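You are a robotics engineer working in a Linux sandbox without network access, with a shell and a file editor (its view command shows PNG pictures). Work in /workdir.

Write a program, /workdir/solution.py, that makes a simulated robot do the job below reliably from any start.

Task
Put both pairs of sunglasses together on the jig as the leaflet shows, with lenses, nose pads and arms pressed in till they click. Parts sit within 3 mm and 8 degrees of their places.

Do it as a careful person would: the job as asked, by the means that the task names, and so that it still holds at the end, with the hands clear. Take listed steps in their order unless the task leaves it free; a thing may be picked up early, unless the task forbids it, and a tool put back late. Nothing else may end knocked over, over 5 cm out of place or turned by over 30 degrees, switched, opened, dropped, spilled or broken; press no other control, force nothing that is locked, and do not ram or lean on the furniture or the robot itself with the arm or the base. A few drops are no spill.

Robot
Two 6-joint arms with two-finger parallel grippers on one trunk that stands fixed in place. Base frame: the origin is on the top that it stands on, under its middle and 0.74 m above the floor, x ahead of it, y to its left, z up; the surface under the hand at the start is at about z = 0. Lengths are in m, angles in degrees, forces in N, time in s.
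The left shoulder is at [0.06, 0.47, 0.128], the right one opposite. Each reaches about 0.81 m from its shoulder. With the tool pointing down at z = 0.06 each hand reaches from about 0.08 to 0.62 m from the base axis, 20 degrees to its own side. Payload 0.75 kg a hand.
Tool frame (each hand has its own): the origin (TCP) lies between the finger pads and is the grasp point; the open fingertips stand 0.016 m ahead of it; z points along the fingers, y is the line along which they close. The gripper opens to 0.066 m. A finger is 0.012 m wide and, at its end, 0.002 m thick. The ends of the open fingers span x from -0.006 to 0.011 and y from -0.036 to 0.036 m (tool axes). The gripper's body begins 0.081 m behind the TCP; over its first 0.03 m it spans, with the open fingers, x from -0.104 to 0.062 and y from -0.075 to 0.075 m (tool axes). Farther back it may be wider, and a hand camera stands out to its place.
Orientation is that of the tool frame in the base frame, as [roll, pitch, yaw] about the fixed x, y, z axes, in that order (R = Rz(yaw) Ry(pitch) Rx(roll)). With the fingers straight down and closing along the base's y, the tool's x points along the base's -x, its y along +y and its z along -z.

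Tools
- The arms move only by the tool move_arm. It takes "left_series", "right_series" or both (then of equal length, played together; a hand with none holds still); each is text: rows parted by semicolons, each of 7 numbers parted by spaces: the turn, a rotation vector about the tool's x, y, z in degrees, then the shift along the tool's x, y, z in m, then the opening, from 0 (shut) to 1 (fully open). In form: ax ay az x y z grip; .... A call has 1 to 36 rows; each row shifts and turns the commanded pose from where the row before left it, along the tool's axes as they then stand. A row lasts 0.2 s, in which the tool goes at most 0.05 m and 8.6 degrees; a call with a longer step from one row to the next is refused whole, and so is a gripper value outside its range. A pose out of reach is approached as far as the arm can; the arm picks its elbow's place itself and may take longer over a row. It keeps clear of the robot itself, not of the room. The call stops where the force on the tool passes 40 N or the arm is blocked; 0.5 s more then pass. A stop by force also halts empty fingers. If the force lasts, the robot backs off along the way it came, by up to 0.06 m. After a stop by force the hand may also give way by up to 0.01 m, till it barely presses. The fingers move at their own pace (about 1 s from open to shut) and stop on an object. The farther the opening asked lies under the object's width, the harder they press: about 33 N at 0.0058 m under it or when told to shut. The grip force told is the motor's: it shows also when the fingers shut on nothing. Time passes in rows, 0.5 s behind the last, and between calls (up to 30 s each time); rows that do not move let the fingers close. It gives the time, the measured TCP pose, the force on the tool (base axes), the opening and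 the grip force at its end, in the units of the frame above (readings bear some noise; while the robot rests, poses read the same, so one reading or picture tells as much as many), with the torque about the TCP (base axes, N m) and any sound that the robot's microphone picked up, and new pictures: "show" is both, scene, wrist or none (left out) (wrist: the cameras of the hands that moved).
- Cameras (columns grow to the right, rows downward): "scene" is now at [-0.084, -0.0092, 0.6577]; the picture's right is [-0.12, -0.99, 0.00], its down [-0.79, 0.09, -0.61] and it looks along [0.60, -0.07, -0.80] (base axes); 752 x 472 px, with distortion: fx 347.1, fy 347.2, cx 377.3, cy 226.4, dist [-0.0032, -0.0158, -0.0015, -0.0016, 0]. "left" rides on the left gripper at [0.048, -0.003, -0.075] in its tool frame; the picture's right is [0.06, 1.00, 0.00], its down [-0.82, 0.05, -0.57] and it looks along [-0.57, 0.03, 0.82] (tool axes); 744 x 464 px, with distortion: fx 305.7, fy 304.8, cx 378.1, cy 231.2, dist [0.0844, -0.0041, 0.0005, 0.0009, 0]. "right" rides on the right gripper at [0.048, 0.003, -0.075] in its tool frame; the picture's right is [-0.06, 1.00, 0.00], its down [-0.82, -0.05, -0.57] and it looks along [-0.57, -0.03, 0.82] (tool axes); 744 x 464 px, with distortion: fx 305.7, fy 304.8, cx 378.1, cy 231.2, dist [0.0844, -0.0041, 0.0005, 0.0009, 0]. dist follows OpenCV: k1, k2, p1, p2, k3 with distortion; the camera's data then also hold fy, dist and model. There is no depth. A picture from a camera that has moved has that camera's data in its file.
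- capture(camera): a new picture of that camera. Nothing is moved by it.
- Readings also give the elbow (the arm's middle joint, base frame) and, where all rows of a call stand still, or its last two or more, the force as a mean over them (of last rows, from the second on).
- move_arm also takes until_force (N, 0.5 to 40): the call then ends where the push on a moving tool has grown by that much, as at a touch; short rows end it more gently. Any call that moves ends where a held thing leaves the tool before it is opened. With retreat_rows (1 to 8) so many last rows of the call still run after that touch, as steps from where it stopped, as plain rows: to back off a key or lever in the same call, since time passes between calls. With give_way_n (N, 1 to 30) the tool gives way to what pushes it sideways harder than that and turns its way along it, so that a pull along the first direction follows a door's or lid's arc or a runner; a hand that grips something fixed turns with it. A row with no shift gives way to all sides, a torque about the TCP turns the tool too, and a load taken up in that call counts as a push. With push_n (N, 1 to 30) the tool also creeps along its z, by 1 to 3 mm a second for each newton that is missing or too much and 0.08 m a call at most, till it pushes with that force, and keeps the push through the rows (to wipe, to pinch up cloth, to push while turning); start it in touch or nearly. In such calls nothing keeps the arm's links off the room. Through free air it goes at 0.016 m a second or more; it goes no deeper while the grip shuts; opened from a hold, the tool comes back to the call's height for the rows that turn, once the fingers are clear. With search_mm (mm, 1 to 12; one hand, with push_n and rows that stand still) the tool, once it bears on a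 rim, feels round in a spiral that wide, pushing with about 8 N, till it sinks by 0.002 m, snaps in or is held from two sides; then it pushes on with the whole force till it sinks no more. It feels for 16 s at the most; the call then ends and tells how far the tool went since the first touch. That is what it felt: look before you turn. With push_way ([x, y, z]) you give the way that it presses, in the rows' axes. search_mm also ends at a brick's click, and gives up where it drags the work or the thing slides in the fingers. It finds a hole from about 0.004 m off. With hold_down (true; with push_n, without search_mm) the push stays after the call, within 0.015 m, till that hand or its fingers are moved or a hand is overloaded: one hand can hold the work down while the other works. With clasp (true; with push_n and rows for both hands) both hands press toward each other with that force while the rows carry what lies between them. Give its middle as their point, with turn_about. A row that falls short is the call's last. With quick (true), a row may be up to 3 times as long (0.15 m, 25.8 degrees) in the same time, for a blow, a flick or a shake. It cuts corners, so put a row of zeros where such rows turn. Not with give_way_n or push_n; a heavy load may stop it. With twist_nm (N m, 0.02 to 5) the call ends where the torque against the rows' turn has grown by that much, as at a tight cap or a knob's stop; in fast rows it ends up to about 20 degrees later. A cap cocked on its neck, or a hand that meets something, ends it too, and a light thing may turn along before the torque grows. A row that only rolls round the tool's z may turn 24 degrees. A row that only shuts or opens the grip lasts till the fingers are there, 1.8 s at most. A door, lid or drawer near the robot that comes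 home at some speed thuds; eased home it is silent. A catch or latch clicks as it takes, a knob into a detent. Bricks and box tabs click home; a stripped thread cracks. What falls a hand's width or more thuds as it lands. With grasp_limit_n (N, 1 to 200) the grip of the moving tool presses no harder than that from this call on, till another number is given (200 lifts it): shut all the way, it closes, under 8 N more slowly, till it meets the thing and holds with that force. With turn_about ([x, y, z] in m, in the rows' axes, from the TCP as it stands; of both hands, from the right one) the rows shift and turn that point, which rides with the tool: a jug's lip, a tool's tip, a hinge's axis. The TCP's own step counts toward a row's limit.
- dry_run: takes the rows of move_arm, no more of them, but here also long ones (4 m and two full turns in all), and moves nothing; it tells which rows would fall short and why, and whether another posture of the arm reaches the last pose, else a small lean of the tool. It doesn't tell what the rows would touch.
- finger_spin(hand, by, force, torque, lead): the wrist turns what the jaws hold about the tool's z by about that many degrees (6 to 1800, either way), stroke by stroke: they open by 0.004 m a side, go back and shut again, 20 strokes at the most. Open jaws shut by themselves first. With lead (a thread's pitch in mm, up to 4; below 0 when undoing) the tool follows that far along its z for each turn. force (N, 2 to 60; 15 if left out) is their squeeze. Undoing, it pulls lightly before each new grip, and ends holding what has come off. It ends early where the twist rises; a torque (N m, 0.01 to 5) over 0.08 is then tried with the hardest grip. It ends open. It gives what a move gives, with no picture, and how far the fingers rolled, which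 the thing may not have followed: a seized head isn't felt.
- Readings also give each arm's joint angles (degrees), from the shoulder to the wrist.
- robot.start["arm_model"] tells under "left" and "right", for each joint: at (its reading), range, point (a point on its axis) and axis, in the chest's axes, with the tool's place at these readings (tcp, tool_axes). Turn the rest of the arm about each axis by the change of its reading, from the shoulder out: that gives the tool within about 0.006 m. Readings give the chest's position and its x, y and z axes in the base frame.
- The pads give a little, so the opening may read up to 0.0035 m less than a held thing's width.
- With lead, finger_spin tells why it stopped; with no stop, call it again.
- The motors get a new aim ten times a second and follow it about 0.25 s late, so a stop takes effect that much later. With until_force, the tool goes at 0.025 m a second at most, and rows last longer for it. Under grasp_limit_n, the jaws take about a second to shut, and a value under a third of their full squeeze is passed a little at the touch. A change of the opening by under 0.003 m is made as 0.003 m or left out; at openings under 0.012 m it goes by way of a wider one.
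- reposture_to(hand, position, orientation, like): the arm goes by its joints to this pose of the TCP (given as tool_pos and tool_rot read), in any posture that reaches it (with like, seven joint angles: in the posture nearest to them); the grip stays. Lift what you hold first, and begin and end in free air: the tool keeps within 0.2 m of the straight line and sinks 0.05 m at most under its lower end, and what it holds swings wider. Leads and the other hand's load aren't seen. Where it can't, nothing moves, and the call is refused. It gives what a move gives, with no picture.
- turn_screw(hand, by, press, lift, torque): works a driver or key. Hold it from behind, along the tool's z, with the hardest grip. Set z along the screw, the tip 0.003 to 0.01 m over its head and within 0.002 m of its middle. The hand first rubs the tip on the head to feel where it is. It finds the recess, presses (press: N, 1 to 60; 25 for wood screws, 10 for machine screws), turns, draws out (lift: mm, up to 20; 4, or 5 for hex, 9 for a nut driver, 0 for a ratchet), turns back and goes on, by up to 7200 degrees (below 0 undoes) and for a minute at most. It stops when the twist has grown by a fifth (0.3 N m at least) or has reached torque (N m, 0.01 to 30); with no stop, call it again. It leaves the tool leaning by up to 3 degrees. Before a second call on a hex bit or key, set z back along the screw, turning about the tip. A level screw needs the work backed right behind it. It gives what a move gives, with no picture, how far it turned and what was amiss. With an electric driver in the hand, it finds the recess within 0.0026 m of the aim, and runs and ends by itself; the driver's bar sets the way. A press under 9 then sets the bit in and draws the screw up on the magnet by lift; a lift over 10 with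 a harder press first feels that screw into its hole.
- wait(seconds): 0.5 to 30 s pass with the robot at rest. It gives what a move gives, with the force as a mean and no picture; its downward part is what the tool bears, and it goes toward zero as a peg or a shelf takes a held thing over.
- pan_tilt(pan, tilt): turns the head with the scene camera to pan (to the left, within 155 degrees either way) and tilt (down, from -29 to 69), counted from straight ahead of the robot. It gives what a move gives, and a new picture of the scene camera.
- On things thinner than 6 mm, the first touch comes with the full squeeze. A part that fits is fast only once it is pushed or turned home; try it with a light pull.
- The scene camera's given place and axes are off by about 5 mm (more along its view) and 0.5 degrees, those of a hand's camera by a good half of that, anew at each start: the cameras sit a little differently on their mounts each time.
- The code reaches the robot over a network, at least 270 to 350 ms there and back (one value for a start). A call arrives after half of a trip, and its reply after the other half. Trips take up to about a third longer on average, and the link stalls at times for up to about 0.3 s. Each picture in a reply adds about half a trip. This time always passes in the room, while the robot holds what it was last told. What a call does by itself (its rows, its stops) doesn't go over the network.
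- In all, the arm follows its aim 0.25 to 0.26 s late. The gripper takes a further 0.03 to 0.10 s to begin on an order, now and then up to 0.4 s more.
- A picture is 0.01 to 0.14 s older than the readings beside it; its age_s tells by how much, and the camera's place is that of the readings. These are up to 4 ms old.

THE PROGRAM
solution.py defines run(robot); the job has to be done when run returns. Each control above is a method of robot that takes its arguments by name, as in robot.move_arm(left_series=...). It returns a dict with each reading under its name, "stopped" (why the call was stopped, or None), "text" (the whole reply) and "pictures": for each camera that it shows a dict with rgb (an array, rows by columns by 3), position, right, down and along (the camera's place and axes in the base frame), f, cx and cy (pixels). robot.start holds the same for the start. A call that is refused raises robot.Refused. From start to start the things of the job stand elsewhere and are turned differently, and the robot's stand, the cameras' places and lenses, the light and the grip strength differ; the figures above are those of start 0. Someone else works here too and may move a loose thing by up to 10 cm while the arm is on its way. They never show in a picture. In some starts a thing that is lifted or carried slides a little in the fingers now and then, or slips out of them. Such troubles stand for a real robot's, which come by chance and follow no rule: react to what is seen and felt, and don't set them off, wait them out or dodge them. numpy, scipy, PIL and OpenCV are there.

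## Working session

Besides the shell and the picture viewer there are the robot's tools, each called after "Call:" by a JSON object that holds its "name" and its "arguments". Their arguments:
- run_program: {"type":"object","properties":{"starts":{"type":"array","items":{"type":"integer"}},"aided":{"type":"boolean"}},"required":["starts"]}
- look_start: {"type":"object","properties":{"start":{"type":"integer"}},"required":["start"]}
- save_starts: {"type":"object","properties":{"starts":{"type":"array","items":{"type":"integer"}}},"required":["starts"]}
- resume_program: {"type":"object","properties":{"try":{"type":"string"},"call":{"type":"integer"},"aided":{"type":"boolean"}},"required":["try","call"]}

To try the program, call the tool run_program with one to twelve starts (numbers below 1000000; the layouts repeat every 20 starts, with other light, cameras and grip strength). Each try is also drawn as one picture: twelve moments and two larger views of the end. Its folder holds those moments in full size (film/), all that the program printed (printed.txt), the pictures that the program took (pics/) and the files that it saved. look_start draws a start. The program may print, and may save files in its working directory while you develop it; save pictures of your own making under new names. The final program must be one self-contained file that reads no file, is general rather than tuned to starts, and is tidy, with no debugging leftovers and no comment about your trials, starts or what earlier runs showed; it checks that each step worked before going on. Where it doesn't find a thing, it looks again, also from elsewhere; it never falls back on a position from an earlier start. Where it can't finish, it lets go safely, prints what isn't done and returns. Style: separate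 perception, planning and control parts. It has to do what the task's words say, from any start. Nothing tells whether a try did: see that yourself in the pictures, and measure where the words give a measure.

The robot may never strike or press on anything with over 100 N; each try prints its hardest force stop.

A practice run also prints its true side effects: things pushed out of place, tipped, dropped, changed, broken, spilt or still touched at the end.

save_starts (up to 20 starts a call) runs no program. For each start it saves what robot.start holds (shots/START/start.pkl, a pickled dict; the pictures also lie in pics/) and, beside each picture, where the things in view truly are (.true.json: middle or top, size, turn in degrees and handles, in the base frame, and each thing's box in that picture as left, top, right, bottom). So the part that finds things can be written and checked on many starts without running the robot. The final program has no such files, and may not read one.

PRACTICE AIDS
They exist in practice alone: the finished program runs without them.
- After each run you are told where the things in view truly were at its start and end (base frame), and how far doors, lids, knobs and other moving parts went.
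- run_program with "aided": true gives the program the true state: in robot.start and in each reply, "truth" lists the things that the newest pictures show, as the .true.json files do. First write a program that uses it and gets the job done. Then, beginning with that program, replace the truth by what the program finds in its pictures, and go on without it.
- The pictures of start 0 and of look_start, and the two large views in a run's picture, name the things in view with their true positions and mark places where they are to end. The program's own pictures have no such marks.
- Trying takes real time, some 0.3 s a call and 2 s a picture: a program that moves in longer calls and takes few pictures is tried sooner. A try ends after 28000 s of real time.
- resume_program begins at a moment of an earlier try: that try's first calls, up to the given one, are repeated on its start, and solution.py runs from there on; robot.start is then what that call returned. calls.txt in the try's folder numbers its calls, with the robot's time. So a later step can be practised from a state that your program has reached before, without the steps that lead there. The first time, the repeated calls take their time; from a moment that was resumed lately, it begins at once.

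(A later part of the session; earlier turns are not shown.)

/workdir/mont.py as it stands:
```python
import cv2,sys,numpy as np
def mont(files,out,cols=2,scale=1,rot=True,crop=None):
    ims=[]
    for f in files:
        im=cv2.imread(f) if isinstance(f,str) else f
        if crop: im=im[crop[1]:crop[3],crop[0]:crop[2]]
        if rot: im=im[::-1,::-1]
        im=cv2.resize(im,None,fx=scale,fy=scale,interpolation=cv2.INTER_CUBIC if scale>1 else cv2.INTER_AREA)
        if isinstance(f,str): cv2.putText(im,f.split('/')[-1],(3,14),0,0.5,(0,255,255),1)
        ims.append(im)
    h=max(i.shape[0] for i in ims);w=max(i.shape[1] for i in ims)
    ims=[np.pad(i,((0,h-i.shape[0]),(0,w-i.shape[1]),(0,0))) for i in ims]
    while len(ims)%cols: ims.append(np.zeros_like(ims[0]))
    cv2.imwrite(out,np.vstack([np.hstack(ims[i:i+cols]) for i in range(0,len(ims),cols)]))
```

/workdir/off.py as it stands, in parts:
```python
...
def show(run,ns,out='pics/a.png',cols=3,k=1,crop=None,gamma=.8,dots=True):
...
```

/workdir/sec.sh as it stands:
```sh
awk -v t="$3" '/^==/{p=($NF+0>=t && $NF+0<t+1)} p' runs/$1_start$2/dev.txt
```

Call:
{"name": "run_program", "arguments": {"starts": [102,103,104,108,109,111,114,112], "aided": true}}

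```text
start 102: the program ran to its end; ended at 1430 s after 674 calls; force stops 0; side effects: none; picture: runs/045_start102/film.png
truly, at the start (base frame, m): tortoiseshell sunglasses front middle [0.277, 0.3, 0.026], turned -93.0 degrees; coral sunglasses front middle [0.244, -0.307, 0.026], turned -97.0 degrees; green lens middle [0.343, 0.346, 0.023], turned -93.0 degrees; green lens middle [0.337, 0.246, 0.023], turned -93.0 degrees; orange nose pad middle [0.339, 0.296, 0.025], turned -93.0 degrees; tortoiseshell sunglasses arm middle [0.386, 0.328, 0.08], turned -93.0 degrees; tortoiseshell sunglasses arm middle [0.382, 0.258, 0.08], turned -93.0 degrees; blue lens middle [0.313, -0.266, 0.023], turned -97.0 degrees; blue lens middle [0.3, -0.365, 0.023], turned -97.0 degrees; white nose pad middle [0.306, -0.315, 0.025], turned -97.0 degrees; coral sunglasses arm middle [0.355, -0.286, 0.08], turned -97.0 degrees; coral sunglasses arm middle [0.346, -0.356, 0.08], turned -97.0 degrees; sunglasses jig middle [0.35, 0.0, 0.018], turned -90.0 degrees; tortoiseshell parts board middle [0.332, 0.297, 0.022], turned -93.0 degrees; leaflet middle [0.559, 0.036, 0.133], turned -90.0 degrees; succulent middle [0.65, 0.5, 0.053], turned -75.0 degrees
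truly, at the end (base frame, m): tortoiseshell sunglasses front middle [0.35, 0.084, 0.036], turned -89.0 degrees; coral sunglasses front middle [0.35, -0.085, 0.036], turned -91.0 degrees; green lens middle [0.349, 0.118, 0.034], turned 79.0 degrees; green lens middle [0.351, 0.051, 0.034], turned 104.0 degrees; orange nose pad middle [0.355, 0.084, 0.041], turned -89.0 degrees; tortoiseshell sunglasses arm middle [0.35, 0.15, 0.103], turned -88.0 degrees; tortoiseshell sunglasses arm middle [0.353, 0.019, 0.103], turned -89.0 degrees; blue lens middle [0.35, -0.052, 0.034], turned 77.0 degrees; blue lens middle [0.349, -0.119, 0.034], turned 132.0 degrees; white nose pad middle [0.355, -0.085, 0.041], turned -90.0 degrees; coral sunglasses arm middle [0.352, -0.02, 0.103], turned -90.0 degrees; coral sunglasses arm middle [0.35, -0.151, 0.103], turned -89.0 degrees; coral parts board middle [0.3, -0.312, 0.022], turned -97.0 degrees; tortoiseshell parts board middle [0.334, 0.296, 0.022], turned -94.0 degrees; succulent middle [0.65, 0.5, 0.053], turned -75.0 degrees
Both pairs are put together.

start 103: the program ran to its end; ended at 1700 s after 800 calls; force stops 0; side effects: none; picture: runs/045_start103/film.png
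truly, at the start (base frame, m): tortoiseshell sunglasses front middle [0.264, 0.32, 0.026], turned -66.0 degrees; coral sunglasses front middle [0.194, -0.351, 0.026], turned -60.0 degrees; green lens middle [0.301, 0.392, 0.023], turned -66.0 degrees; green lens middle [0.342, 0.301, 0.023], turned -66.0 degrees; orange nose pad middle [0.321, 0.346, 0.025], turned -66.0 degrees; tortoiseshell sunglasses arm middle [0.347, 0.396, 0.08], turned -66.0 degrees; tortoiseshell sunglasses arm middle [0.376, 0.332, 0.08], turned -66.0 degrees; blue lens middle [0.224, -0.276, 0.023], turned -60.0 degrees; blue lens middle [0.274, -0.363, 0.023], turned -60.0 degrees; white nose pad middle [0.248, -0.32, 0.025], turned -60.0 degrees; coral sunglasses arm middle [0.27, -0.267, 0.08], turned -60.0 degrees; coral sunglasses arm middle [0.304, -0.328, 0.08], turned -60.0 degrees; sunglasses jig middle [0.35, 0.0, 0.018], turned -90.0 degrees; tortoiseshell parts board middle [0.314, 0.343, 0.022], turned -66.0 degrees; leaflet middle [0.571, -0.027, 0.133], turned -98.0 degrees; coral parts board middle [0.242, -0.324, 0.022], turned -60.0 degrees
truly, at the end (base frame, m): tortoiseshell sunglasses front middle [0.35, 0.084, 0.036], turned -89.0 degrees; coral sunglasses front middle [0.35, -0.086, 0.036], turned -91.0 degrees; green lens middle [0.349, 0.118, 0.034], turned 78.0 degrees; green lens middle [0.35, 0.051, 0.034], turned 104.0 degrees; orange nose pad middle [0.355, 0.084, 0.041], turned -89.0 degrees; tortoiseshell sunglasses arm middle [0.35, 0.15, 0.103], turned -89.0 degrees; tortoiseshell sunglasses arm middle [0.352, 0.019, 0.103], turned -91.0 degrees; blue lens middle [0.35, -0.052, 0.034], turned 77.0 degrees; blue lens middle [0.35, -0.119, 0.034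], turned 130.0 degrees; white nose pad middle [0.355, -0.086, 0.041], turned -90.0 degrees; coral sunglasses arm middle [0.352, -0.021, 0.103], turned -89.0 degrees; coral sunglasses arm middle [0.351, -0.152, 0.103], turned -89.0 degrees; tortoiseshell parts board middle [0.315, 0.34, 0.022], turned -66.0 degrees; coral parts board middle [0.239, -0.321, 0.022], turned -58.0 degrees; succulent middle [0.65, 0.5, 0.053], turned -75.0 degrees
Both pairs are put together.

start 104: the program ran to its end; ended at 564 s after 363 calls; force stops 0; side effects: coral front is still touched; picture: runs/045_start104/film.png
truly, at the start (base frame, m): tortoiseshell sunglasses front middle [0.104, 0.225, 0.026], turned -89.0 degrees; coral sunglasses front middle [0.258, -0.427, 0.026], turned -86.0 degrees; green lens middle [0.166, 0.276, 0.023], turned -89.0 degrees; green lens middle [0.168, 0.176, 0.023], turned -89.0 degrees; orange nose pad middle [0.166, 0.226, 0.025], turned -89.0 degrees; tortoiseshell sunglasses arm middle [0.211, 0.261, 0.08], turned -89.0 degrees; tortoiseshell sunglasses arm middle [0.211, 0.191, 0.08], turned -89.0 degrees; blue lens middle [0.317, -0.373, 0.023], turned -86.0 degrees; blue lens middle [0.324, -0.472, 0.023], turned -86.0 degrees; white nose pad middle [0.32, -0.423, 0.025], turned -86.0 degrees; coral sunglasses arm middle [0.362, -0.384, 0.08], turned -86.0 degrees; coral sunglasses arm middle [0.367, -0.454, 0.08], turned -86.0 degrees; leaflet middle [0.469, -0.03, 0.133], turned -78.0 degrees; sunglasses jig middle [0.2, -0.1, 0.018], turned -90.0 degrees; tortoiseshell parts board middle [0.159, 0.225, 0.022], turned -89.0 degrees; coral parts board middle [0.313, -0.423, 0.022], turned -86.0 degrees
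truly, at the end (base frame, m): tortoiseshell sunglasses front middle [0.2, -0.014, 0.036], turned -90.0 degrees; coral sunglasses front middle [0.207, -0.193, 0.059], turned -91.0 degrees; green lens middle [0.2, 0.02, 0.034], turned 80.0 degrees; green lens middle [0.2, -0.047, 0.034], turned 101.0 degrees; blue lens middle [0.317, -0.373, 0.023], turned -86.0 degrees; blue lens middle [0.324, -0.472, 0.023], turned -86.0 degrees; white nose pad middle [0.32, -0.423, 0.025], turned -86.0 degrees; sunglasses jig middle [0.2, -0.1, 0.018], turned -90.0 degrees; tortoiseshell parts board middle [0.159, 0.225, 0.022], turned -89.0 degrees; leaflet middle [0.469, -0.03, 0.133], turned -78.0 degrees; coral parts board middle [0.313, -0.423, 0.022], turned -86.0 degrees
The tortoiseshell pair: the nose pad cannot be reached.
The tortoiseshell pair: the arm cannot be reached.
The tortoiseshell pair: the arm cannot be reached.
The coral pair: the front could not be fitted.
Not done: tortoiseshell nose pad, tortoiseshell arm, tortoiseshell arm, coral front, coral lens, coral lens, coral nose pad, coral arm, coral arm

start 108: the program ran to its end; ended at 1445 s after 745 calls; force stops 1, the hardest at 43 N; side effects: none; picture: runs/045_start108/film.png
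truly, at the start (base frame, m): tortoiseshell sunglasses front middle [0.34, 0.211, 0.026], turned -52.0 degrees; coral sunglasses front middle [0.208, -0.409, 0.026], turned -97.0 degrees; green lens middle [0.359, 0.289, 0.023], turned -52.0 degrees; green lens middle [0.421, 0.211, 0.023], turned -52.0 degrees; orange nose pad middle [0.389, 0.25, 0.025], turned -52.0 degrees; tortoiseshell sunglasses arm middle [0.403, 0.305, 0.08], turned -52.0 degrees; tortoiseshell sunglasses arm middle [0.446, 0.25, 0.08], turned -52.0 degrees; blue lens middle [0.277, -0.367, 0.023], turned -97.0 degrees; blue lens middle [0.264, -0.466, 0.023], turned -97.0 degrees; white nose pad middle [0.27, -0.417, 0.025], turned -97.0 degrees; coral sunglasses arm middle [0.319, -0.387, 0.08], turned -97.0 degrees; coral sunglasses arm middle [0.31, -0.457, 0.08], turned -97.0 degrees; sunglasses jig middle [0.35, -0.1, 0.018], turned -90.0 degrees; tortoiseshell parts board middle [0.384, 0.245, 0.022], turned -52.0 degrees; leaflet middle [0.543, -0.132, 0.133], turned -91.0 degrees; coral parts board middle [0.263, -0.416, 0.022], turned -97.0 degrees
truly, at the end (base frame, m): tortoiseshell sunglasses front middle [0.405, -0.022, 0.024], turned -88.0 degrees; coral sunglasses front middle [0.35, -0.184, 0.036], turned -91.0 degrees; green lens middle [0.403, 0.012, 0.023], turned -109.0 degrees; green lens middle [0.405, -0.055, 0.023], turned 101.0 degrees; orange nose pad middle [0.412, -0.021, 0.023], turned -88.0 degrees; tortoiseshell sunglasses arm middle [0.453, 0.046, 0.069], turned -87.0 degrees; tortoiseshell sunglasses arm middle [0.458, -0.085, 0.069], turned -88.0 degrees; blue lens middle [0.351, -0.151, 0.034], turned 76.0 degrees; blue lens middle [0.35, -0.218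, 0.034], turned 131.0 degrees; white nose pad middle [0.356, -0.184, 0.041], turned -91.0 degrees; coral sunglasses arm middle [0.353, -0.119, 0.103], turned -91.0 degrees; coral sunglasses arm middle [0.351, -0.25, 0.103], turned -90.0 degrees; coral parts board middle [0.265, -0.417, 0.022], turned -98.0 degrees; tortoiseshell parts board middle [0.382, 0.246, 0.022], turned -51.0 degrees; sunglasses jig middle [0.35, -0.1, 0.018], turned -90.0 degrees; succulent middle [0.65, 0.4, 0.053], turned -75.0 degrees
Both pairs are put together.

start 109: the program ran to its end; ended at 2688 s after 1177 calls; force stops 0; side effects: none; picture: runs/045_start109/film.png
truly, at the start (base frame, m): tortoiseshell sunglasses front middle [0.132, 0.188, 0.026], turned -88.0 degrees; coral sunglasses front middle [0.27, -0.431, 0.026], turned -70.0 degrees; green lens middle [0.194, 0.24, 0.023], turned -88.0 degrees; green lens middle [0.197, 0.14, 0.023], turned -88.0 degrees; orange nose pad middle [0.195, 0.19, 0.025], turned -88.0 degrees; tortoiseshell sunglasses arm middle [0.238, 0.227, 0.08], turned -88.0 degrees; tortoiseshell sunglasses arm middle [0.241, 0.157, 0.08], turned -88.0 degrees; blue lens middle [0.312, -0.362, 0.023], turned -70.0 degrees; blue lens middle [0.347, -0.456, 0.023], turned -70.0 degrees; white nose pad middle [0.329, -0.409, 0.025], turned -70.0 degrees; coral sunglasses arm middle [0.359, -0.361, 0.08], turned -70.0 degrees; coral sunglasses arm middle [0.383, -0.426, 0.08], turned -70.0 degrees; sunglasses jig middle [0.3, -0.1, 0.018], turned -90.0 degrees; tortoiseshell parts board middle [0.187, 0.19, 0.022], turned -88.0 degrees; leaflet middle [0.588, -0.098, 0.133], turned -96.0 degrees; coral parts board middle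 [0.322, -0.412, 0.022], turned -70.0 degrees
truly, at the end (base frame, m): tortoiseshell sunglasses front middle [0.3, -0.015, 0.036], turned -88.0 degrees; coral sunglasses front middle [0.321, -0.19, 0.035], turned -84.0 degrees; green lens middle [0.299, 0.018, 0.034], turned 61.0 degrees; green lens middle [0.301, -0.049, 0.034], turned 104.0 degrees; orange nose pad middle [0.305, -0.015, 0.041], turned -88.0 degrees; tortoiseshell sunglasses arm middle [0.3, 0.05, 0.103], turned -89.0 degrees; tortoiseshell sunglasses arm middle [0.303, -0.081, 0.103], turned -89.0 degrees; blue lens middle [0.317, -0.157, 0.036], turned 83.0 degrees; blue lens middle [0.324, -0.223, 0.033], turned 135.0 degrees; white nose pad middle [0.328, -0.19, 0.038], turned -84.0 degrees; coral sunglasses arm middle [0.292, -0.407, 0.012], turned -72.0 degrees; coral sunglasses arm middle [0.392, -0.445, 0.08], turned -75.0 degrees; coral parts board middle [0.334, -0.426, 0.022], turned -75.0 degrees; tortoiseshell parts board middle [0.186, 0.192, 0.022], turned -87.0 degrees; succulent middle [0.6, 0.4, 0.053], turned -75.0 degrees; sunglasses jig middle [0.3, -0.1, 0.018], turned -90.0 degrees
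The coral pair: the arm could not be fitted.
The coral pair: the arm could not be fitted.
Not done: coral arm, coral arm

start 111: the program ran to its end; ended at 1434 s after 674 calls; force stops 0; side effects: none; picture: runs/045_start111/film.png
truly, at the start (base frame, m): tortoiseshell sunglasses front middle [0.31, 0.445, 0.026], turned -122.0 degrees; coral sunglasses front middle [0.173, -0.23, 0.026], turned -79.0 degrees; green lens middle [0.39, 0.455, 0.023], turned -122.0 degrees; green lens middle [0.337, 0.37, 0.023], turned -122.0 degrees; orange nose pad middle [0.363, 0.413, 0.025], turned -122.0 degrees; tortoiseshell sunglasses arm middle [0.419, 0.419, 0.08], turned -122.0 degrees; tortoiseshell sunglasses arm middle [0.382, 0.359, 0.08], turned -122.0 degrees; blue lens middle [0.225, -0.169, 0.023], turned -79.0 degrees; blue lens middle [0.245, -0.267, 0.023], turned -79.0 degrees; white nose pad middle [0.235, -0.218, 0.025], turned -79.0 degrees; coral sunglasses arm middle [0.271, -0.175, 0.08], turned -79.0 degrees; coral sunglasses arm middle [0.285, -0.243, 0.08], turned -79.0 degrees; tortoiseshell parts board middle [0.357, 0.417, 0.022], turned -122.0 degrees; camera middle [0.66, -0.37, 0.044], turned -75.0 degrees; coral parts board middle [0.227, -0.219, 0.022], turned -79.0 degrees; succulent middle [0.65, 0.6, 0.053], turned -75.0 degrees
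truly, at the end (base frame, m): tortoiseshell sunglasses front middle [0.351, 0.185, 0.036], turned -90.0 degrees; coral sunglasses front middle [0.35, 0.015, 0.036], turned -89.0 degrees; green lens middle [0.35, 0.219, 0.034], turned 76.0 degrees; green lens middle [0.351, 0.152, 0.034], turned 104.0 degrees; orange nose pad middle [0.356, 0.185, 0.041], turned -89.0 degrees; tortoiseshell sunglasses arm middle [0.352, 0.251, 0.103], turned -89.0 degrees; tortoiseshell sunglasses arm middle [0.353, 0.12, 0.103], turned -91.0 degrees; blue lens middle [0.35, 0.048, 0.034], turned 77.0 degrees; blue lens middle [0.35, -0.019, 0.034], turned -46.0 degrees; white nose pad middle [0.356, 0.015, 0.041], turned -90.0 degrees; coral sunglasses arm middle [0.351, 0.08, 0.103], turned -89.0 degrees; coral sunglasses arm middle [0.352, -0.051, 0.103], turned -88.0 degrees; tortoiseshell parts board middle [0.358, 0.416, 0.022], turned -121.0 degrees; coral parts board middle [0.228, -0.219, 0.022], turned -78.0 degrees; sunglasses jig middle [0.35, 0.1, 0.018], turned -90.0 degrees
Both pairs are put together.

start 114: the program ran to its end; ended at 940 s after 491 calls; force stops 0; side effects: none; picture: runs/045_start114/film.png
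truly, at the start (base frame, m): tortoiseshell sunglasses front middle [0.22, 0.2, 0.026], turned -87.0 degrees; coral sunglasses front middle [0.205, -0.429, 0.026], turned -98.0 degrees; green lens middle [0.28, 0.254, 0.023], turned -87.0 degrees; green lens middle [0.286, 0.154, 0.023], turned -87.0 degrees; orange nose pad middle [0.282, 0.204, 0.025], turned -87.0 degrees; tortoiseshell sunglasses arm middle [0.325, 0.241, 0.08], turned -87.0 degrees; tortoiseshell sunglasses arm middle [0.329, 0.171, 0.08], turned -87.0 degrees; blue lens middle [0.275, -0.388, 0.023], turned -98.0 degrees; blue lens middle [0.26, -0.487, 0.023], turned -98.0 degrees; white nose pad middle [0.267, -0.438, 0.025], turned -98.0 degrees; coral sunglasses arm middle [0.316, -0.41, 0.08], turned -98.0 degrees; coral sunglasses arm middle [0.306, -0.479, 0.08], turned -98.0 degrees; tortoiseshell parts board middle [0.275, 0.203, 0.022], turned -87.0 degrees; sunglasses jig middle [0.35, -0.1, 0.018], turned -90.0 degrees; leaflet middle [0.569, -0.207, 0.133], turned -92.0 degrees; coral parts board middle [0.259, -0.437, 0.022], turned -98.0 degrees
truly, at the end (base frame, m): tortoiseshell sunglasses front middle [0.35, -0.016, 0.036], turned -89.0 degrees; coral sunglasses front middle [0.205, -0.429, 0.026], turned -98.0 degrees; green lens middle [0.35, 0.018, 0.034], turned -133.0 degrees; green lens middle [0.35, -0.049, 0.034], turned 104.0 degrees; orange nose pad middle [0.356, -0.016, 0.041], turned -90.0 degrees; tortoiseshell sunglasses arm middle [0.351, 0.05, 0.103], turned -89.0 degrees; tortoiseshell sunglasses arm middle [0.352, -0.082, 0.103], turned -89.0 degrees; blue lens middle [0.275, -0.388, 0.023], turned -98.0 degrees; blue lens middle [0.26, -0.487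, 0.023], turned -98.0 degrees; white nose pad middle [0.267, -0.438, 0.025], turned -98.0 degrees; coral sunglasses arm middle [0.316, -0.41, 0.08], turned -98.0 degrees; coral sunglasses arm middle [0.306, -0.479, 0.08], turned -98.0 degrees; coral parts board middle [0.259, -0.437, 0.022], turned -98.0 degrees; tortoiseshell parts board middle [0.274, 0.202, 0.022], turned -87.0 degrees; leaflet middle [0.569, -0.207, 0.133], turned -92.0 degrees; sunglasses jig middle [0.35, -0.1, 0.018], turned -90.0 degrees
The coral pair: the front cannot be reached.
Not done: coral front, coral lens, coral lens, coral nose pad, coral arm, coral arm

start 112: the program ran to its end; ended at 1249 s after 635 calls; force stops 0; side effects: none; picture: runs/045_start112/film.png
truly, at the start (base frame, m): tortoiseshell sunglasses front middle [0.199, 0.218, 0.026], turned -67.0 degrees; coral sunglasses front middle [0.23, -0.449, 0.026], turned -65.0 degrees; green lens middle [0.238, 0.289, 0.023], turned -67.0 degrees; green lens middle [0.277, 0.197, 0.023], turned -67.0 degrees; orange nose pad middle [0.257, 0.242, 0.025], turned -67.0 degrees; tortoiseshell sunglasses arm middle [0.284, 0.292, 0.08], turned -67.0 degrees; tortoiseshell sunglasses arm middle [0.312, 0.228, 0.08], turned -67.0 degrees; blue lens middle [0.265, -0.376, 0.023], turned -65.0 degrees; blue lens middle [0.308, -0.467, 0.023], turned -65.0 degrees; white nose pad middle [0.286, -0.422, 0.025], turned -65.0 degrees; coral sunglasses arm middle [0.312, -0.371, 0.08], turned -65.0 degrees; coral sunglasses arm middle [0.342, -0.435, 0.08], turned -65.0 degrees; sunglasses jig middle [0.25, -0.1, 0.018], turned -90.0 degrees; tortoiseshell parts board middle [0.25, 0.24, 0.022], turned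 -67.0 degrees; leaflet middle [0.548, -0.035, 0.133], turned -88.0 degrees; succulent middle [0.55, 0.4, 0.053], turned -75.0 degrees
truly, at the end (base frame, m): tortoiseshell sunglasses front middle [0.25, -0.015, 0.036], turned -90.0 degrees; coral sunglasses front middle [0.25, -0.185, 0.036], turned -92.0 degrees; green lens middle [0.25, 0.018, 0.034], turned 89.0 degrees; green lens middle [0.249, -0.049, 0.034], turned 102.0 degrees; orange nose pad middle [0.255, -0.015, 0.041], turned -90.0 degrees; tortoiseshell sunglasses arm middle [0.251, 0.05, 0.103], turned -89.0 degrees; tortoiseshell sunglasses arm middle [0.251, -0.08, 0.103], turned -91.0 degrees; blue lens middle [0.251, -0.151, 0.034], turned 75.0 degrees; blue lens middle [0.249, -0.218, 0.034], turned 133.0 degrees; white nose pad middle [0.255, -0.185, 0.041], turned -91.0 degrees; coral sunglasses arm middle [0.253, -0.119, 0.103], turned -90.0 degrees; coral sunglasses arm middle [0.25, -0.251, 0.103], turned -89.0 degrees; coral parts board middle [0.282, -0.422, 0.022], turned -65.0 degrees; tortoiseshell parts board middle [0.251, 0.24, 0.022], turned -67.0 degrees; succulent middle [0.55, 0.4, 0.053], turned -75.0 degrees; camera middle [0.56, -0.57, 0.044], turned -75.0 degrees
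Both pairs are put together.
```

```bash
cd /workdir && cp -r src src_v7 && python rep.py 045 400
```

```text
runs/045_start102
   t-arm@410 o(0.0,0.4,5.8) o(-0.3,0.8,7.0) o(-0.1,-0.8,3.0) snap mounted
runs/045_start103
   t-front@3 laid loose laid mounted
   c-arm@1297 S(4.3,1) o(2.6,-2.6,6.7) o(2.1,-2.8,7.2) o(-0.0,-1.3,1.9) snap mounted
runs/045_start104
   t-lens@229 S(3.9,19) !350.3 None ['left hand out of reach, approached as far as the arm can: row 4 (row 4: jo <a pose is out of reach> !354.4 None ['left hand out of reach, approached as far as the arm can: row 4 (row 4: jo snap !390.9 None ['left hand out of reach, approached as far as the arm can: row 4 (row 4: jo <a pose is out of reach> !395.3 None ['left hand out of reach, approached as far a
   t-nose@396 <there is no way to a pose> !401.9 None ['left hand out of reach, approached as far as the arm can: row 4 (row 4: jo <there is no way to a pose> !407.9 None ['left hand out of reach, approached as far as the arm can: row 4 (row 4: jo <there is no way to a pose> !414.5 None ['left hand out of reach, approached as far as the arm can: row 4 (row 4: jo !419.6 None ['left hand out of reach, 
   t-arm@420 <there is no way to a pose> !426.9 None ['left hand out of reach, approached as far as the arm can: row 4 (row 4: jo <there is no way to a pose> !434.7 None ['left hand out of reach, approached as far as the arm can: row 4 (row 4: jo !439.8 None ['left hand out of reach, approached as far as the arm can: row 4 (row 4: jo
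   t-arm@440 <there is no way to a pose> !446.4 None ['left hand out of reach, approached as far as the arm can: row 4 (row 4: jo <there is no way to a pose> !452.6 None ['left hand out of reach, approached as far as the arm can: row 4 (row 4: jo !457.7 None ['left hand out of reach, approached as far as the arm can: row 4 (row 4: jo !462.8 None ['left hand out of reach, approached as far as the arm 
   c-front@9 S(2.9,5) !549.6 None ['right hand out of reach, approached as far as the arm can: row 5 (row 5: t <a pose is out of reach> !550.5 None ['right hand out of reach, approached as far as the arm can: row 1 (row 1: t <a pose is out of reach> !551.6 None ['right hand out of reach, approached as far as the arm can: row 1 (row 1: t <a pose is out of reach> !552.6 None ['right hand out of reach, 
runs/045_start108
   c-front@9 laid loose laid mounted
   c-lens@848 S(1.1,26) !909.3 stopped in row 6 (right hand): the force on the tool passed its limit at 43 N (th <the force on the tool passed its limit a> S(3.0,2) laid snap mounted
   c-arm@1127 <the jig is not where it was> o(-0.5,-1.0,2.2) snap mounted
runs/045_start109
   c-arm@1155 S(5.3,8) o(-7.3,4.1,7.2) S(1.7,1) o(-3.5,2.2,6.3) o(-22.2,12.3,1.1) <the arm gives way> S(4.2,4) o(1.3,0.2,6.7) o(1.5,0.5,7.0) o(0.3,-1.2,7.4) o(0.8,0.4,6.6) S(5.7,6) o(-1.6,-1.7,0.7) S(18.0,22) <the jig is not where it was> S(5.8,4) <the jig is not where it was> <the jig is not where it was> <the jig is not where it was> !2463.9 None ['heard: thud']
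   c-arm@2463 <the jig is not where it was> <the jig is not where it was> <the jig is not where it was> <the jig is not where it was> <the jig is not where it was>
runs/045_start111
runs/045_start112
runs/045_start114
   t-lens@229 <the board is not where it was> laid snap mounted
   t-nose@389 o(-0.5,0.8,4.4) o(-0.5,0.3,3.7) snap mounted
   t-arm@557 o(-0.6,0.9,6.0) o(-0.1,-1.2,3.1) snap mounted
   c-front@9
```

```bash
cd /workdir && sh sec.sh 045 108 848 | cut -c1-220 | head -60; echo; sh sec.sh 045 104 229 | cut -c1-420 | head -60
```

```text
== coral lens [  0.  -33.5   2.5] 848.4
   margin 20 merit 11.6 [  -1.85   -6.89   12.13 -136.54 -104.77  -14.35]
   85 board  0.97 170 [13.82  7.77 11.64  0.37 -4.39  0.88]
   85 part   1.00  80 [-0.01  0.02 -0.02 -0.    0.   -0.55]
   slide [ 2.52 -1.89  0.29] [-0.07 -0.01  0.93]
   86 board  0.95 230 [-2.   -5.32 -2.02 -0.22  0.33 -0.77]
   86 part   0.96  77 [0.06 0.11 0.18 0.01 0.02 0.  ]
   slide [ 2.3  -0.73 -0.63] [-0.26 -0.1   0.84]
   settle 2 3s [-0.18  0.14] -0.90 [-0.13 -0.18  0.2 ] [-0.18 -0.49]
   slide [ 0.24 -0.68 -0.62] [ 0.02 -0.22  0.75]
   settle 0 0s [0.34 0.93] 0.82 [-0.11 -0.4   0.94] [-0.18 -0.49]
   87 board  0.94 184 [-0.82 -2.32 -0.24 -0.11  0.08 -0.15]
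   87 part   0.99  79 [ 0.02  0.15  0.25 -0.01  0.03 -0.01]
   settle 2 10s [-0.4   0.12] 0.58 [-0.21  0.01  0.26] [-0.08 -0.49]
   grip 44.2 [ 0.27  0.9  -0.59  0.05  0.3   0.08] [ 0.21  0.06 -0.25 -0.05  0.2  -0.19]
   slide [ 0.65 -0.99 -0.59] [-0.06  0.13  0.13]
   SLID 0.9096969510978402 57 1.0 62 [ -1.02   0.09  -0.36  -2.35 -26.27  -0.31]
   88 held   1.00  62 [ 0.  0. -0.  0.  0.  0.]
   slide [ 0.25 -2.08 -0.88] [ 0.11 -0.25  0.25]
   -> held 889.2
   89 held   0.92  58 [ 0.09 -0.02  0.12 -0.02 -0.43  0.  ]
   89 jig    0.80 395 [-22.79  -2.08 -17.49  -2.67   4.69   1.76]
   89 front  0.85 104 [ 0.23 -0.12  0.01 -0.   -0.01 -0.15]
   slide [ 2.19  7.04 18.8 ] [-2.99  3.78  1.65]
   90 held   0.89  55 [ 0.06  0.07 -0.14 -0.93  0.14  0.  ]
   90 jig    0.78 315 [ 7.13 -4.24  3.78  0.77 -0.02 -1.23]
   90 front  0.90 158 [ 0.15  0.09  0.06 -0.   -0.01 -0.31]
!! 909.3 stopped in row 6 (right hand): the force on the tool passed its limit at 43 N (the readings are from after the stop); the commanded pose is now the measured one []
coral lens: stopped in row 6 (right hand): the force on the tool passed its limit at 43 N (the readings are from after the stop); the commanded pose is now the measured one
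   slide [0.5  2.14 1.46] [0.31 0.04 0.06]
   91 held   0.95  59 [-0.    0.07 -0.11 -0.42 -0.24 -0.  ]
   91 jig    0.77 281 [-5.34  5.18 -1.34  0.29  0.53  1.18]
   91 front  0.83 150 [ 0.45 -0.01 -0.06  0.05  0.   -0.49]
   slide [-2.7  -1.22 -6.58] [ 0.82 -0.91 -0.07]
   SLID 0.44647533649216586 28 0.932809802365398 57 [ 1.08 -0.07 -2.76  1.21 -1.99 -0.17]
   92 held   0.93  57 [ 0. -0.  0. -0. -0.  0.]
   92 jig    0.89 279 [ 7.24 -5.39  2.29 -0.05 -0.55 -1.5 ]
   92 front  0.93 170 [ 0.14  0.16  0.12 -0.04 -0.02 -0.35]
   slide [-1.15 -0.51 -3.46] [ 0.46 -0.75 -0.11]
   93 held   0.92  57 [-0.1   0.15 -0.3  -1.51 -0.23  0.  ]
   93 jig    0.91 256 [ 2.4  -1.66  1.73 -0.24 -0.11 -0.68]
   93 front  0.94 193 [ 0.    0.01 -0.01  0.02 -0.02 -0.08]
   slide [-3.72  4.17 -0.03] [-0.28  0.25 -0.65]
   settle 4 8s [-0.2  -0.72] 3.59 [-0.11  0.36 -0.25] [-1.27 -0.69]
   94 jig    0.75 193 [ 0.12 -0.69  0.62  0.17  0.14  0.39]
   94 front  0.88 184 [ 0.05 -0.01  0.05  0.02 -0.06  0.02]
   miss [ 0.91 -1.6 ] 3.39
   settle 9 17s [ 0.23 -1.43] 3.28 [0.06 0.33 0.29] [-1.2  -0.64]
   95 jig    0.78 201 [ 0.31  0.03  0.48  0.18  0.04 -0.07]
   95 front  0.89 182 [ 0.03 -0.01  0.04 -0.04 -0.06  0.03]
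   miss [ 0.41 -1.55] 3.15
   settle 9 28s [-0.18 -0.19] 1.28 [0.39 0.23 0.29] [-0.85 -0.52]
   96 jig    0.81 214 [-0.04  0.27  0.18  0.05  0.29 -0.09]
   96 front  0.83 162 [ 0.09 -0.01  0.04 -0.04 -0.06  0.1 ]
   miss [-0.03  0.14] 1.13
   slide [ 1.65  0.71 -0.45] [0.04 0.12 0.24]
   -> laid 991.4
   97 jig    0.78 290 [-2.2   0.98 -0.15  0.23  0.55  0.29]
   97 front  0.78 223 [ 0.05 -0.01  0.01  0.03 -0.06  0.06]
   97 placed 1.00  80 [ 0.01  0.06  2.34 -0.77  0.09 -0.5 ]

== tortoiseshell lens [ 0.  33.5  2.5] 229.9
   margin 20 merit 11.9 [  -1.85    6.89   12.13  136.54 -104.77   14.35]
   22 board  0.61 289 [-4.74  8.43 -7.24  0.78 -0.49  0.93]
   22 part   1.00  80 [ 0.04 -0.07 -0.06  0.    0.    0.57]
   slide [ 0.8  -2.41  1.31] [ 0.59  0.17 -0.04]
   23 board  0.92 196 [-6.63 -4.83  1.13 -0.23  0.43 -0.8 ]
   23 part   0.99  79 [-0.03 -0.05 -0.09 -0.02  0.03  0.22]
   slide [ 1.86 -3.18 -0.15] [0.39 0.08 0.  ]
   settle 2 3s [-0.16  0.62] -0.57 [-0.16  0.05  0.1 ] [ 0.23 -0.28]
   slide [ 0.77 -0.77 -1.18] [-0.12  0.08 -0.02]
   settle 0 0s [-0.57  0.39] 0.29 [-0.28  0.13  0.09] [ 0.13 -0.28]
   24 board  0.85 155 [-1.42 -1.9   1.01 -0.21  0.37 -0.19]
   24 part   0.95  73 [-0.03 -0.07 -0.11 -0.05  0.04  0.05]
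   settle 1 5s [-0.1   0.28] -0.40 [-0.1   0.11 -0.08] [ 0.07 -0.3 ]
   grip 44.0 [0.96 0.94 0.14 0.02 0.23 0.04] [ 0.2   0.55  0.01  0.02 -0.   -0.1 ]
   slide [ 0.39 -2.46  0.63] [0.18 0.13 0.38]
   25 held   0.94  56 [ 0.02  0.05 -0.09  0.7  -1.19 -0.  ]
   slide [-1.27  0.72 -1.5 ] [0.1  0.02 0.1 ]
   -> held 266.4
   26 held   0.81  49 [ 0.98  0.14 -1.41 -1.28  4.7  -0.  ]
   26 jig    0.68 410 [1.66 0.5  0.13 0.98 1.03 0.6 ]
   26 front  0.84 207 [ 0.15 -0.14 -0.15 -0.01 -0.08  0.25]
   slide [ 0.48  2.14 -3.5 ] [-1.18 -0.23  0.29]
   SLID 0.7911861071108066 48 0.9359310376447648 58 [  0.48  -0.09  -3.89   1.08 -18.93   0.36]
   27 held   0.94  58 [ 0.  0.  0.  0. -0. -0.]
   27 jig    0.70 422 [-3.   -0.32 -0.79  0.11 -0.07 -0.69]
   27 front  0.77 283 [-0.01 -0.09 -0.22 -0.06 -0.14  0.26]
   slide [-0.52 -2.33  0.46] [ 0.05 -0.06 -0.01]
   settle 4 8s [-0.36  1.62] 3.10 [0.88 0.39 0.83] [-1.58  1.28]
   28 jig    0.72 261 [ 0.09 -2.02  1.3   0.11  0.    1.2 ]
   28 front  0.73 218 [ 0.   -0.06 -0.09 -0.04 -0.08  0.1 ]
   miss [-2.88 -0.12] 1.68
   settle 9 17s [ 0.45 -0.71] -0.69 [-0.25 -0.1   0.28] [-1.39  1.28]
   29 jig    0.70 245 [ 0.1  -0.33 -0.21  0.06 -0.02  0.19]
   29 front  0.72 208 [-0.03 -0.02 -0.07 -0.07 -0.02  0.11]
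   miss [ 0.12 -1.08] -0.39
   settle 9 17s [-0.02  5.04] 1.68 [0.99 0.21 0.81] [-2.   1.5]
   30 jig    0.78 301 [ 0.24 -0.13  0.27  0.12 -0.1   0.11]
   30 front  0.81 261 [ 0.   -0.04 -0.05 -0.   -0.12  0.05]
   miss [-0.08  4.94] 1.51
   settle 8 14s [-0.02  0.  ] 0.90 [ 0.26  0.29 -0.36] [-1.3   1.33]
   31 jig    0.73 263 [-0.    0.14 -0.41  0.06  0.    0.05]
   31 front  0.74 221 [ 0.01 -0.01 -0.07 -0.07 -0.03  0.05]
   miss [-0.08 -0.  ] 1.06
!! 350.3 None ['left hand out of reach, approached as far as the arm can: row 4 (row 4: joint 5 at its end (1 is at the shoulder); short by 0.005 m and 0.0 degrees)']
tortoiseshell lens: a pose is out of reach
!! 354.4 None ['left hand out of reach, approached as far as the arm can: row 4 (row 4: joint 5 at its end (1 is at the shoulder); short by 0.006 m and 0.0 degrees)']
   32 jig    0.72 270 [-0.51 -0.1   0.95 -0.68  0.72 -0.16]
   32 front  0.77 235 [ 0.08 -0.02 -0.09 -0.12 -0.08  0.12]
   32 placed 0.91  73 [ 0.16  0.44  1.6   0.21 -0.04  0.  ]
   slide [-1.97  4.08 -2.34] [-0.81 -0.29  0.16]
   settle 7 13s [ 0.75 -4.62] -0.50 [-0.8  -0.14  0.08] [ 0.41 -2.  ]
   sink [2.   2.21 2.07]
   push 4 [-3.42 12.18  4.91] [  4.42 -16.83  10.75]
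   push 8 [-4.16 13.47  4.81] [  4.51 -15.84  12.63]
   push 12 [-4.76 15.24  4.74] [  4.48 -16.1   14.16]
   push 16 [-4.8  15.87  4.55] [ 2.77 -7.34 14.43]
   push 20 [-4.89 16.09  4.47] [  3.72 -11.62  18.81]
   push 24 [-4.91 15.99  4.47] [ 0.9   0.92 20.56]
!! 388.2 None ['heard: snap']
```

```bash
cd /workdir && cat tr.py; python tr.py 045_start108 885 915 right | cut -c1-220; cat > /tmp/v.py <<'EOF'
exec(open('/workdir/off.py').read())
show('045_start108',[88,89,90,91,92,93],cols=3)
EOF
python /tmp/v.py
```

```text
exec(open('off.py').read())
np.set_printoptions(precision=2,suppress=True,linewidth=190,floatmode='fixed')
T=traceof(sys.argv[1]);last=None;side=sys.argv[4] if len(sys.argv)>4 else None
for e in T:
    if float(sys.argv[2])<e['t']<float(sys.argv[3]) and side in(None,e['side']):
        j=e['joints'][[0,1,3]]
        print('%.0f'%e['t'],apply(e['pose'],TIPS).round(0).astype(int),'dj',(j-last).round(1) if last is not None else 0,'lead',e['lead'],'str',e['strain'],'rest',e['rest'][1:]);last=j
886 [ 270 -466   37] dj 0 lead [ 0.57  2.12  1.00 -0.82 -3.56  0.22] str [-0.07 -0.52 -0.67] rest [-0.13 -0.40 -1.72  0.00  1.63]
887 [ 271 -466   38] dj [ 0.00 -0.20  0.00] lead [ 0.34 -0.54 -0.86 -1.86  0.37  1.76] str [-0.03 -0.61 -0.59] rest [-0.14 -0.37 -1.72  0.00  1.63]
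889 [ 266 -480   81] dj [-4.10 -6.10 -5.00] lead [  4.44   4.64   4.70   0.54 -11.03   1.07] str [ 0.04 -0.58 -0.92] rest [-0.09 -0.34 -1.73  0.07  1.63]
898 [ 282 -204  188] dj [ 78.30  44.90 -67.40] lead [   9.84  -70.78  127.14  -57.30  -80.08 -159.41] str [ 0.06  0.16 -0.74] rest [-0.08 -0.17 -1.39  0.07  1.40]
900 [ 298 -135  186] dj [10.40  7.10 -9.50] lead [-8.26 -3.30  4.65 11.88 10.35 33.54] str [-0.02  0.77 -0.49] rest [ 0.51 -0.02 -1.39  0.07  1.40]
901 [ 298 -134  186] dj [ 0.00  0.00 -0.10] lead [-0.04  0.59 -0.64  0.15 -0.17 -0.18] str [-0.20  0.73 -0.42] rest [ 0.19 -0.17 -1.39  0.07  1.40]
905 [ 323 -179   92] dj [-5.00 -3.20 23.10] lead [  5.41  -0.02 -18.49   2.03  20.12  -3.75] str [-1.14  5.58  3.65] rest [ 0.11 -0.18  0.02  0.07 -0.05]
906 [ 323 -180   92] dj [-0.10  0.00  0.10] lead [-0.74  1.69  1.17  1.16 -0.33 -3.17] str [-0.65  5.59  3.72] rest [ 0.11 -0.18  0.02  0.07 -0.05]
909 [ 352 -208   73] dj [-5.80  0.00  3.40] lead [ 5.10  1.54 -1.92  1.43  4.73 -6.22] str [-0.08 -0.78 -0.39] rest [ 0.11 -0.18  1.03 -0.03 -1.87]
910 [ 352 -207   74] dj [ 0.10  0.00 -0.10] lead [-0.07  0.03  0.06  0.04 -0.03 -0.02] str [-0.14 -0.95 -0.53] rest [ 0.11 -0.18  1.03 -0.03 -1.87]
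913 [ 352 -205  115] dj [ 0.10 -2.50 -4.50] lead [-0.24  2.12  5.00  0.21 -6.61  3.24] str [ 0.04 -1.49 -0.96] rest [ 0.35 -0.03  0.17 -0.03 -0.16]
914 [ 351 -207  108] dj [0.10 0.90 0.40] lead [-0.18 -1.42 -0.16  0.29 -0.30 -0.17] str [0.27 0.64 0.48] rest [ 0.60  0.50  0.17 -0.03 -0.16]
```

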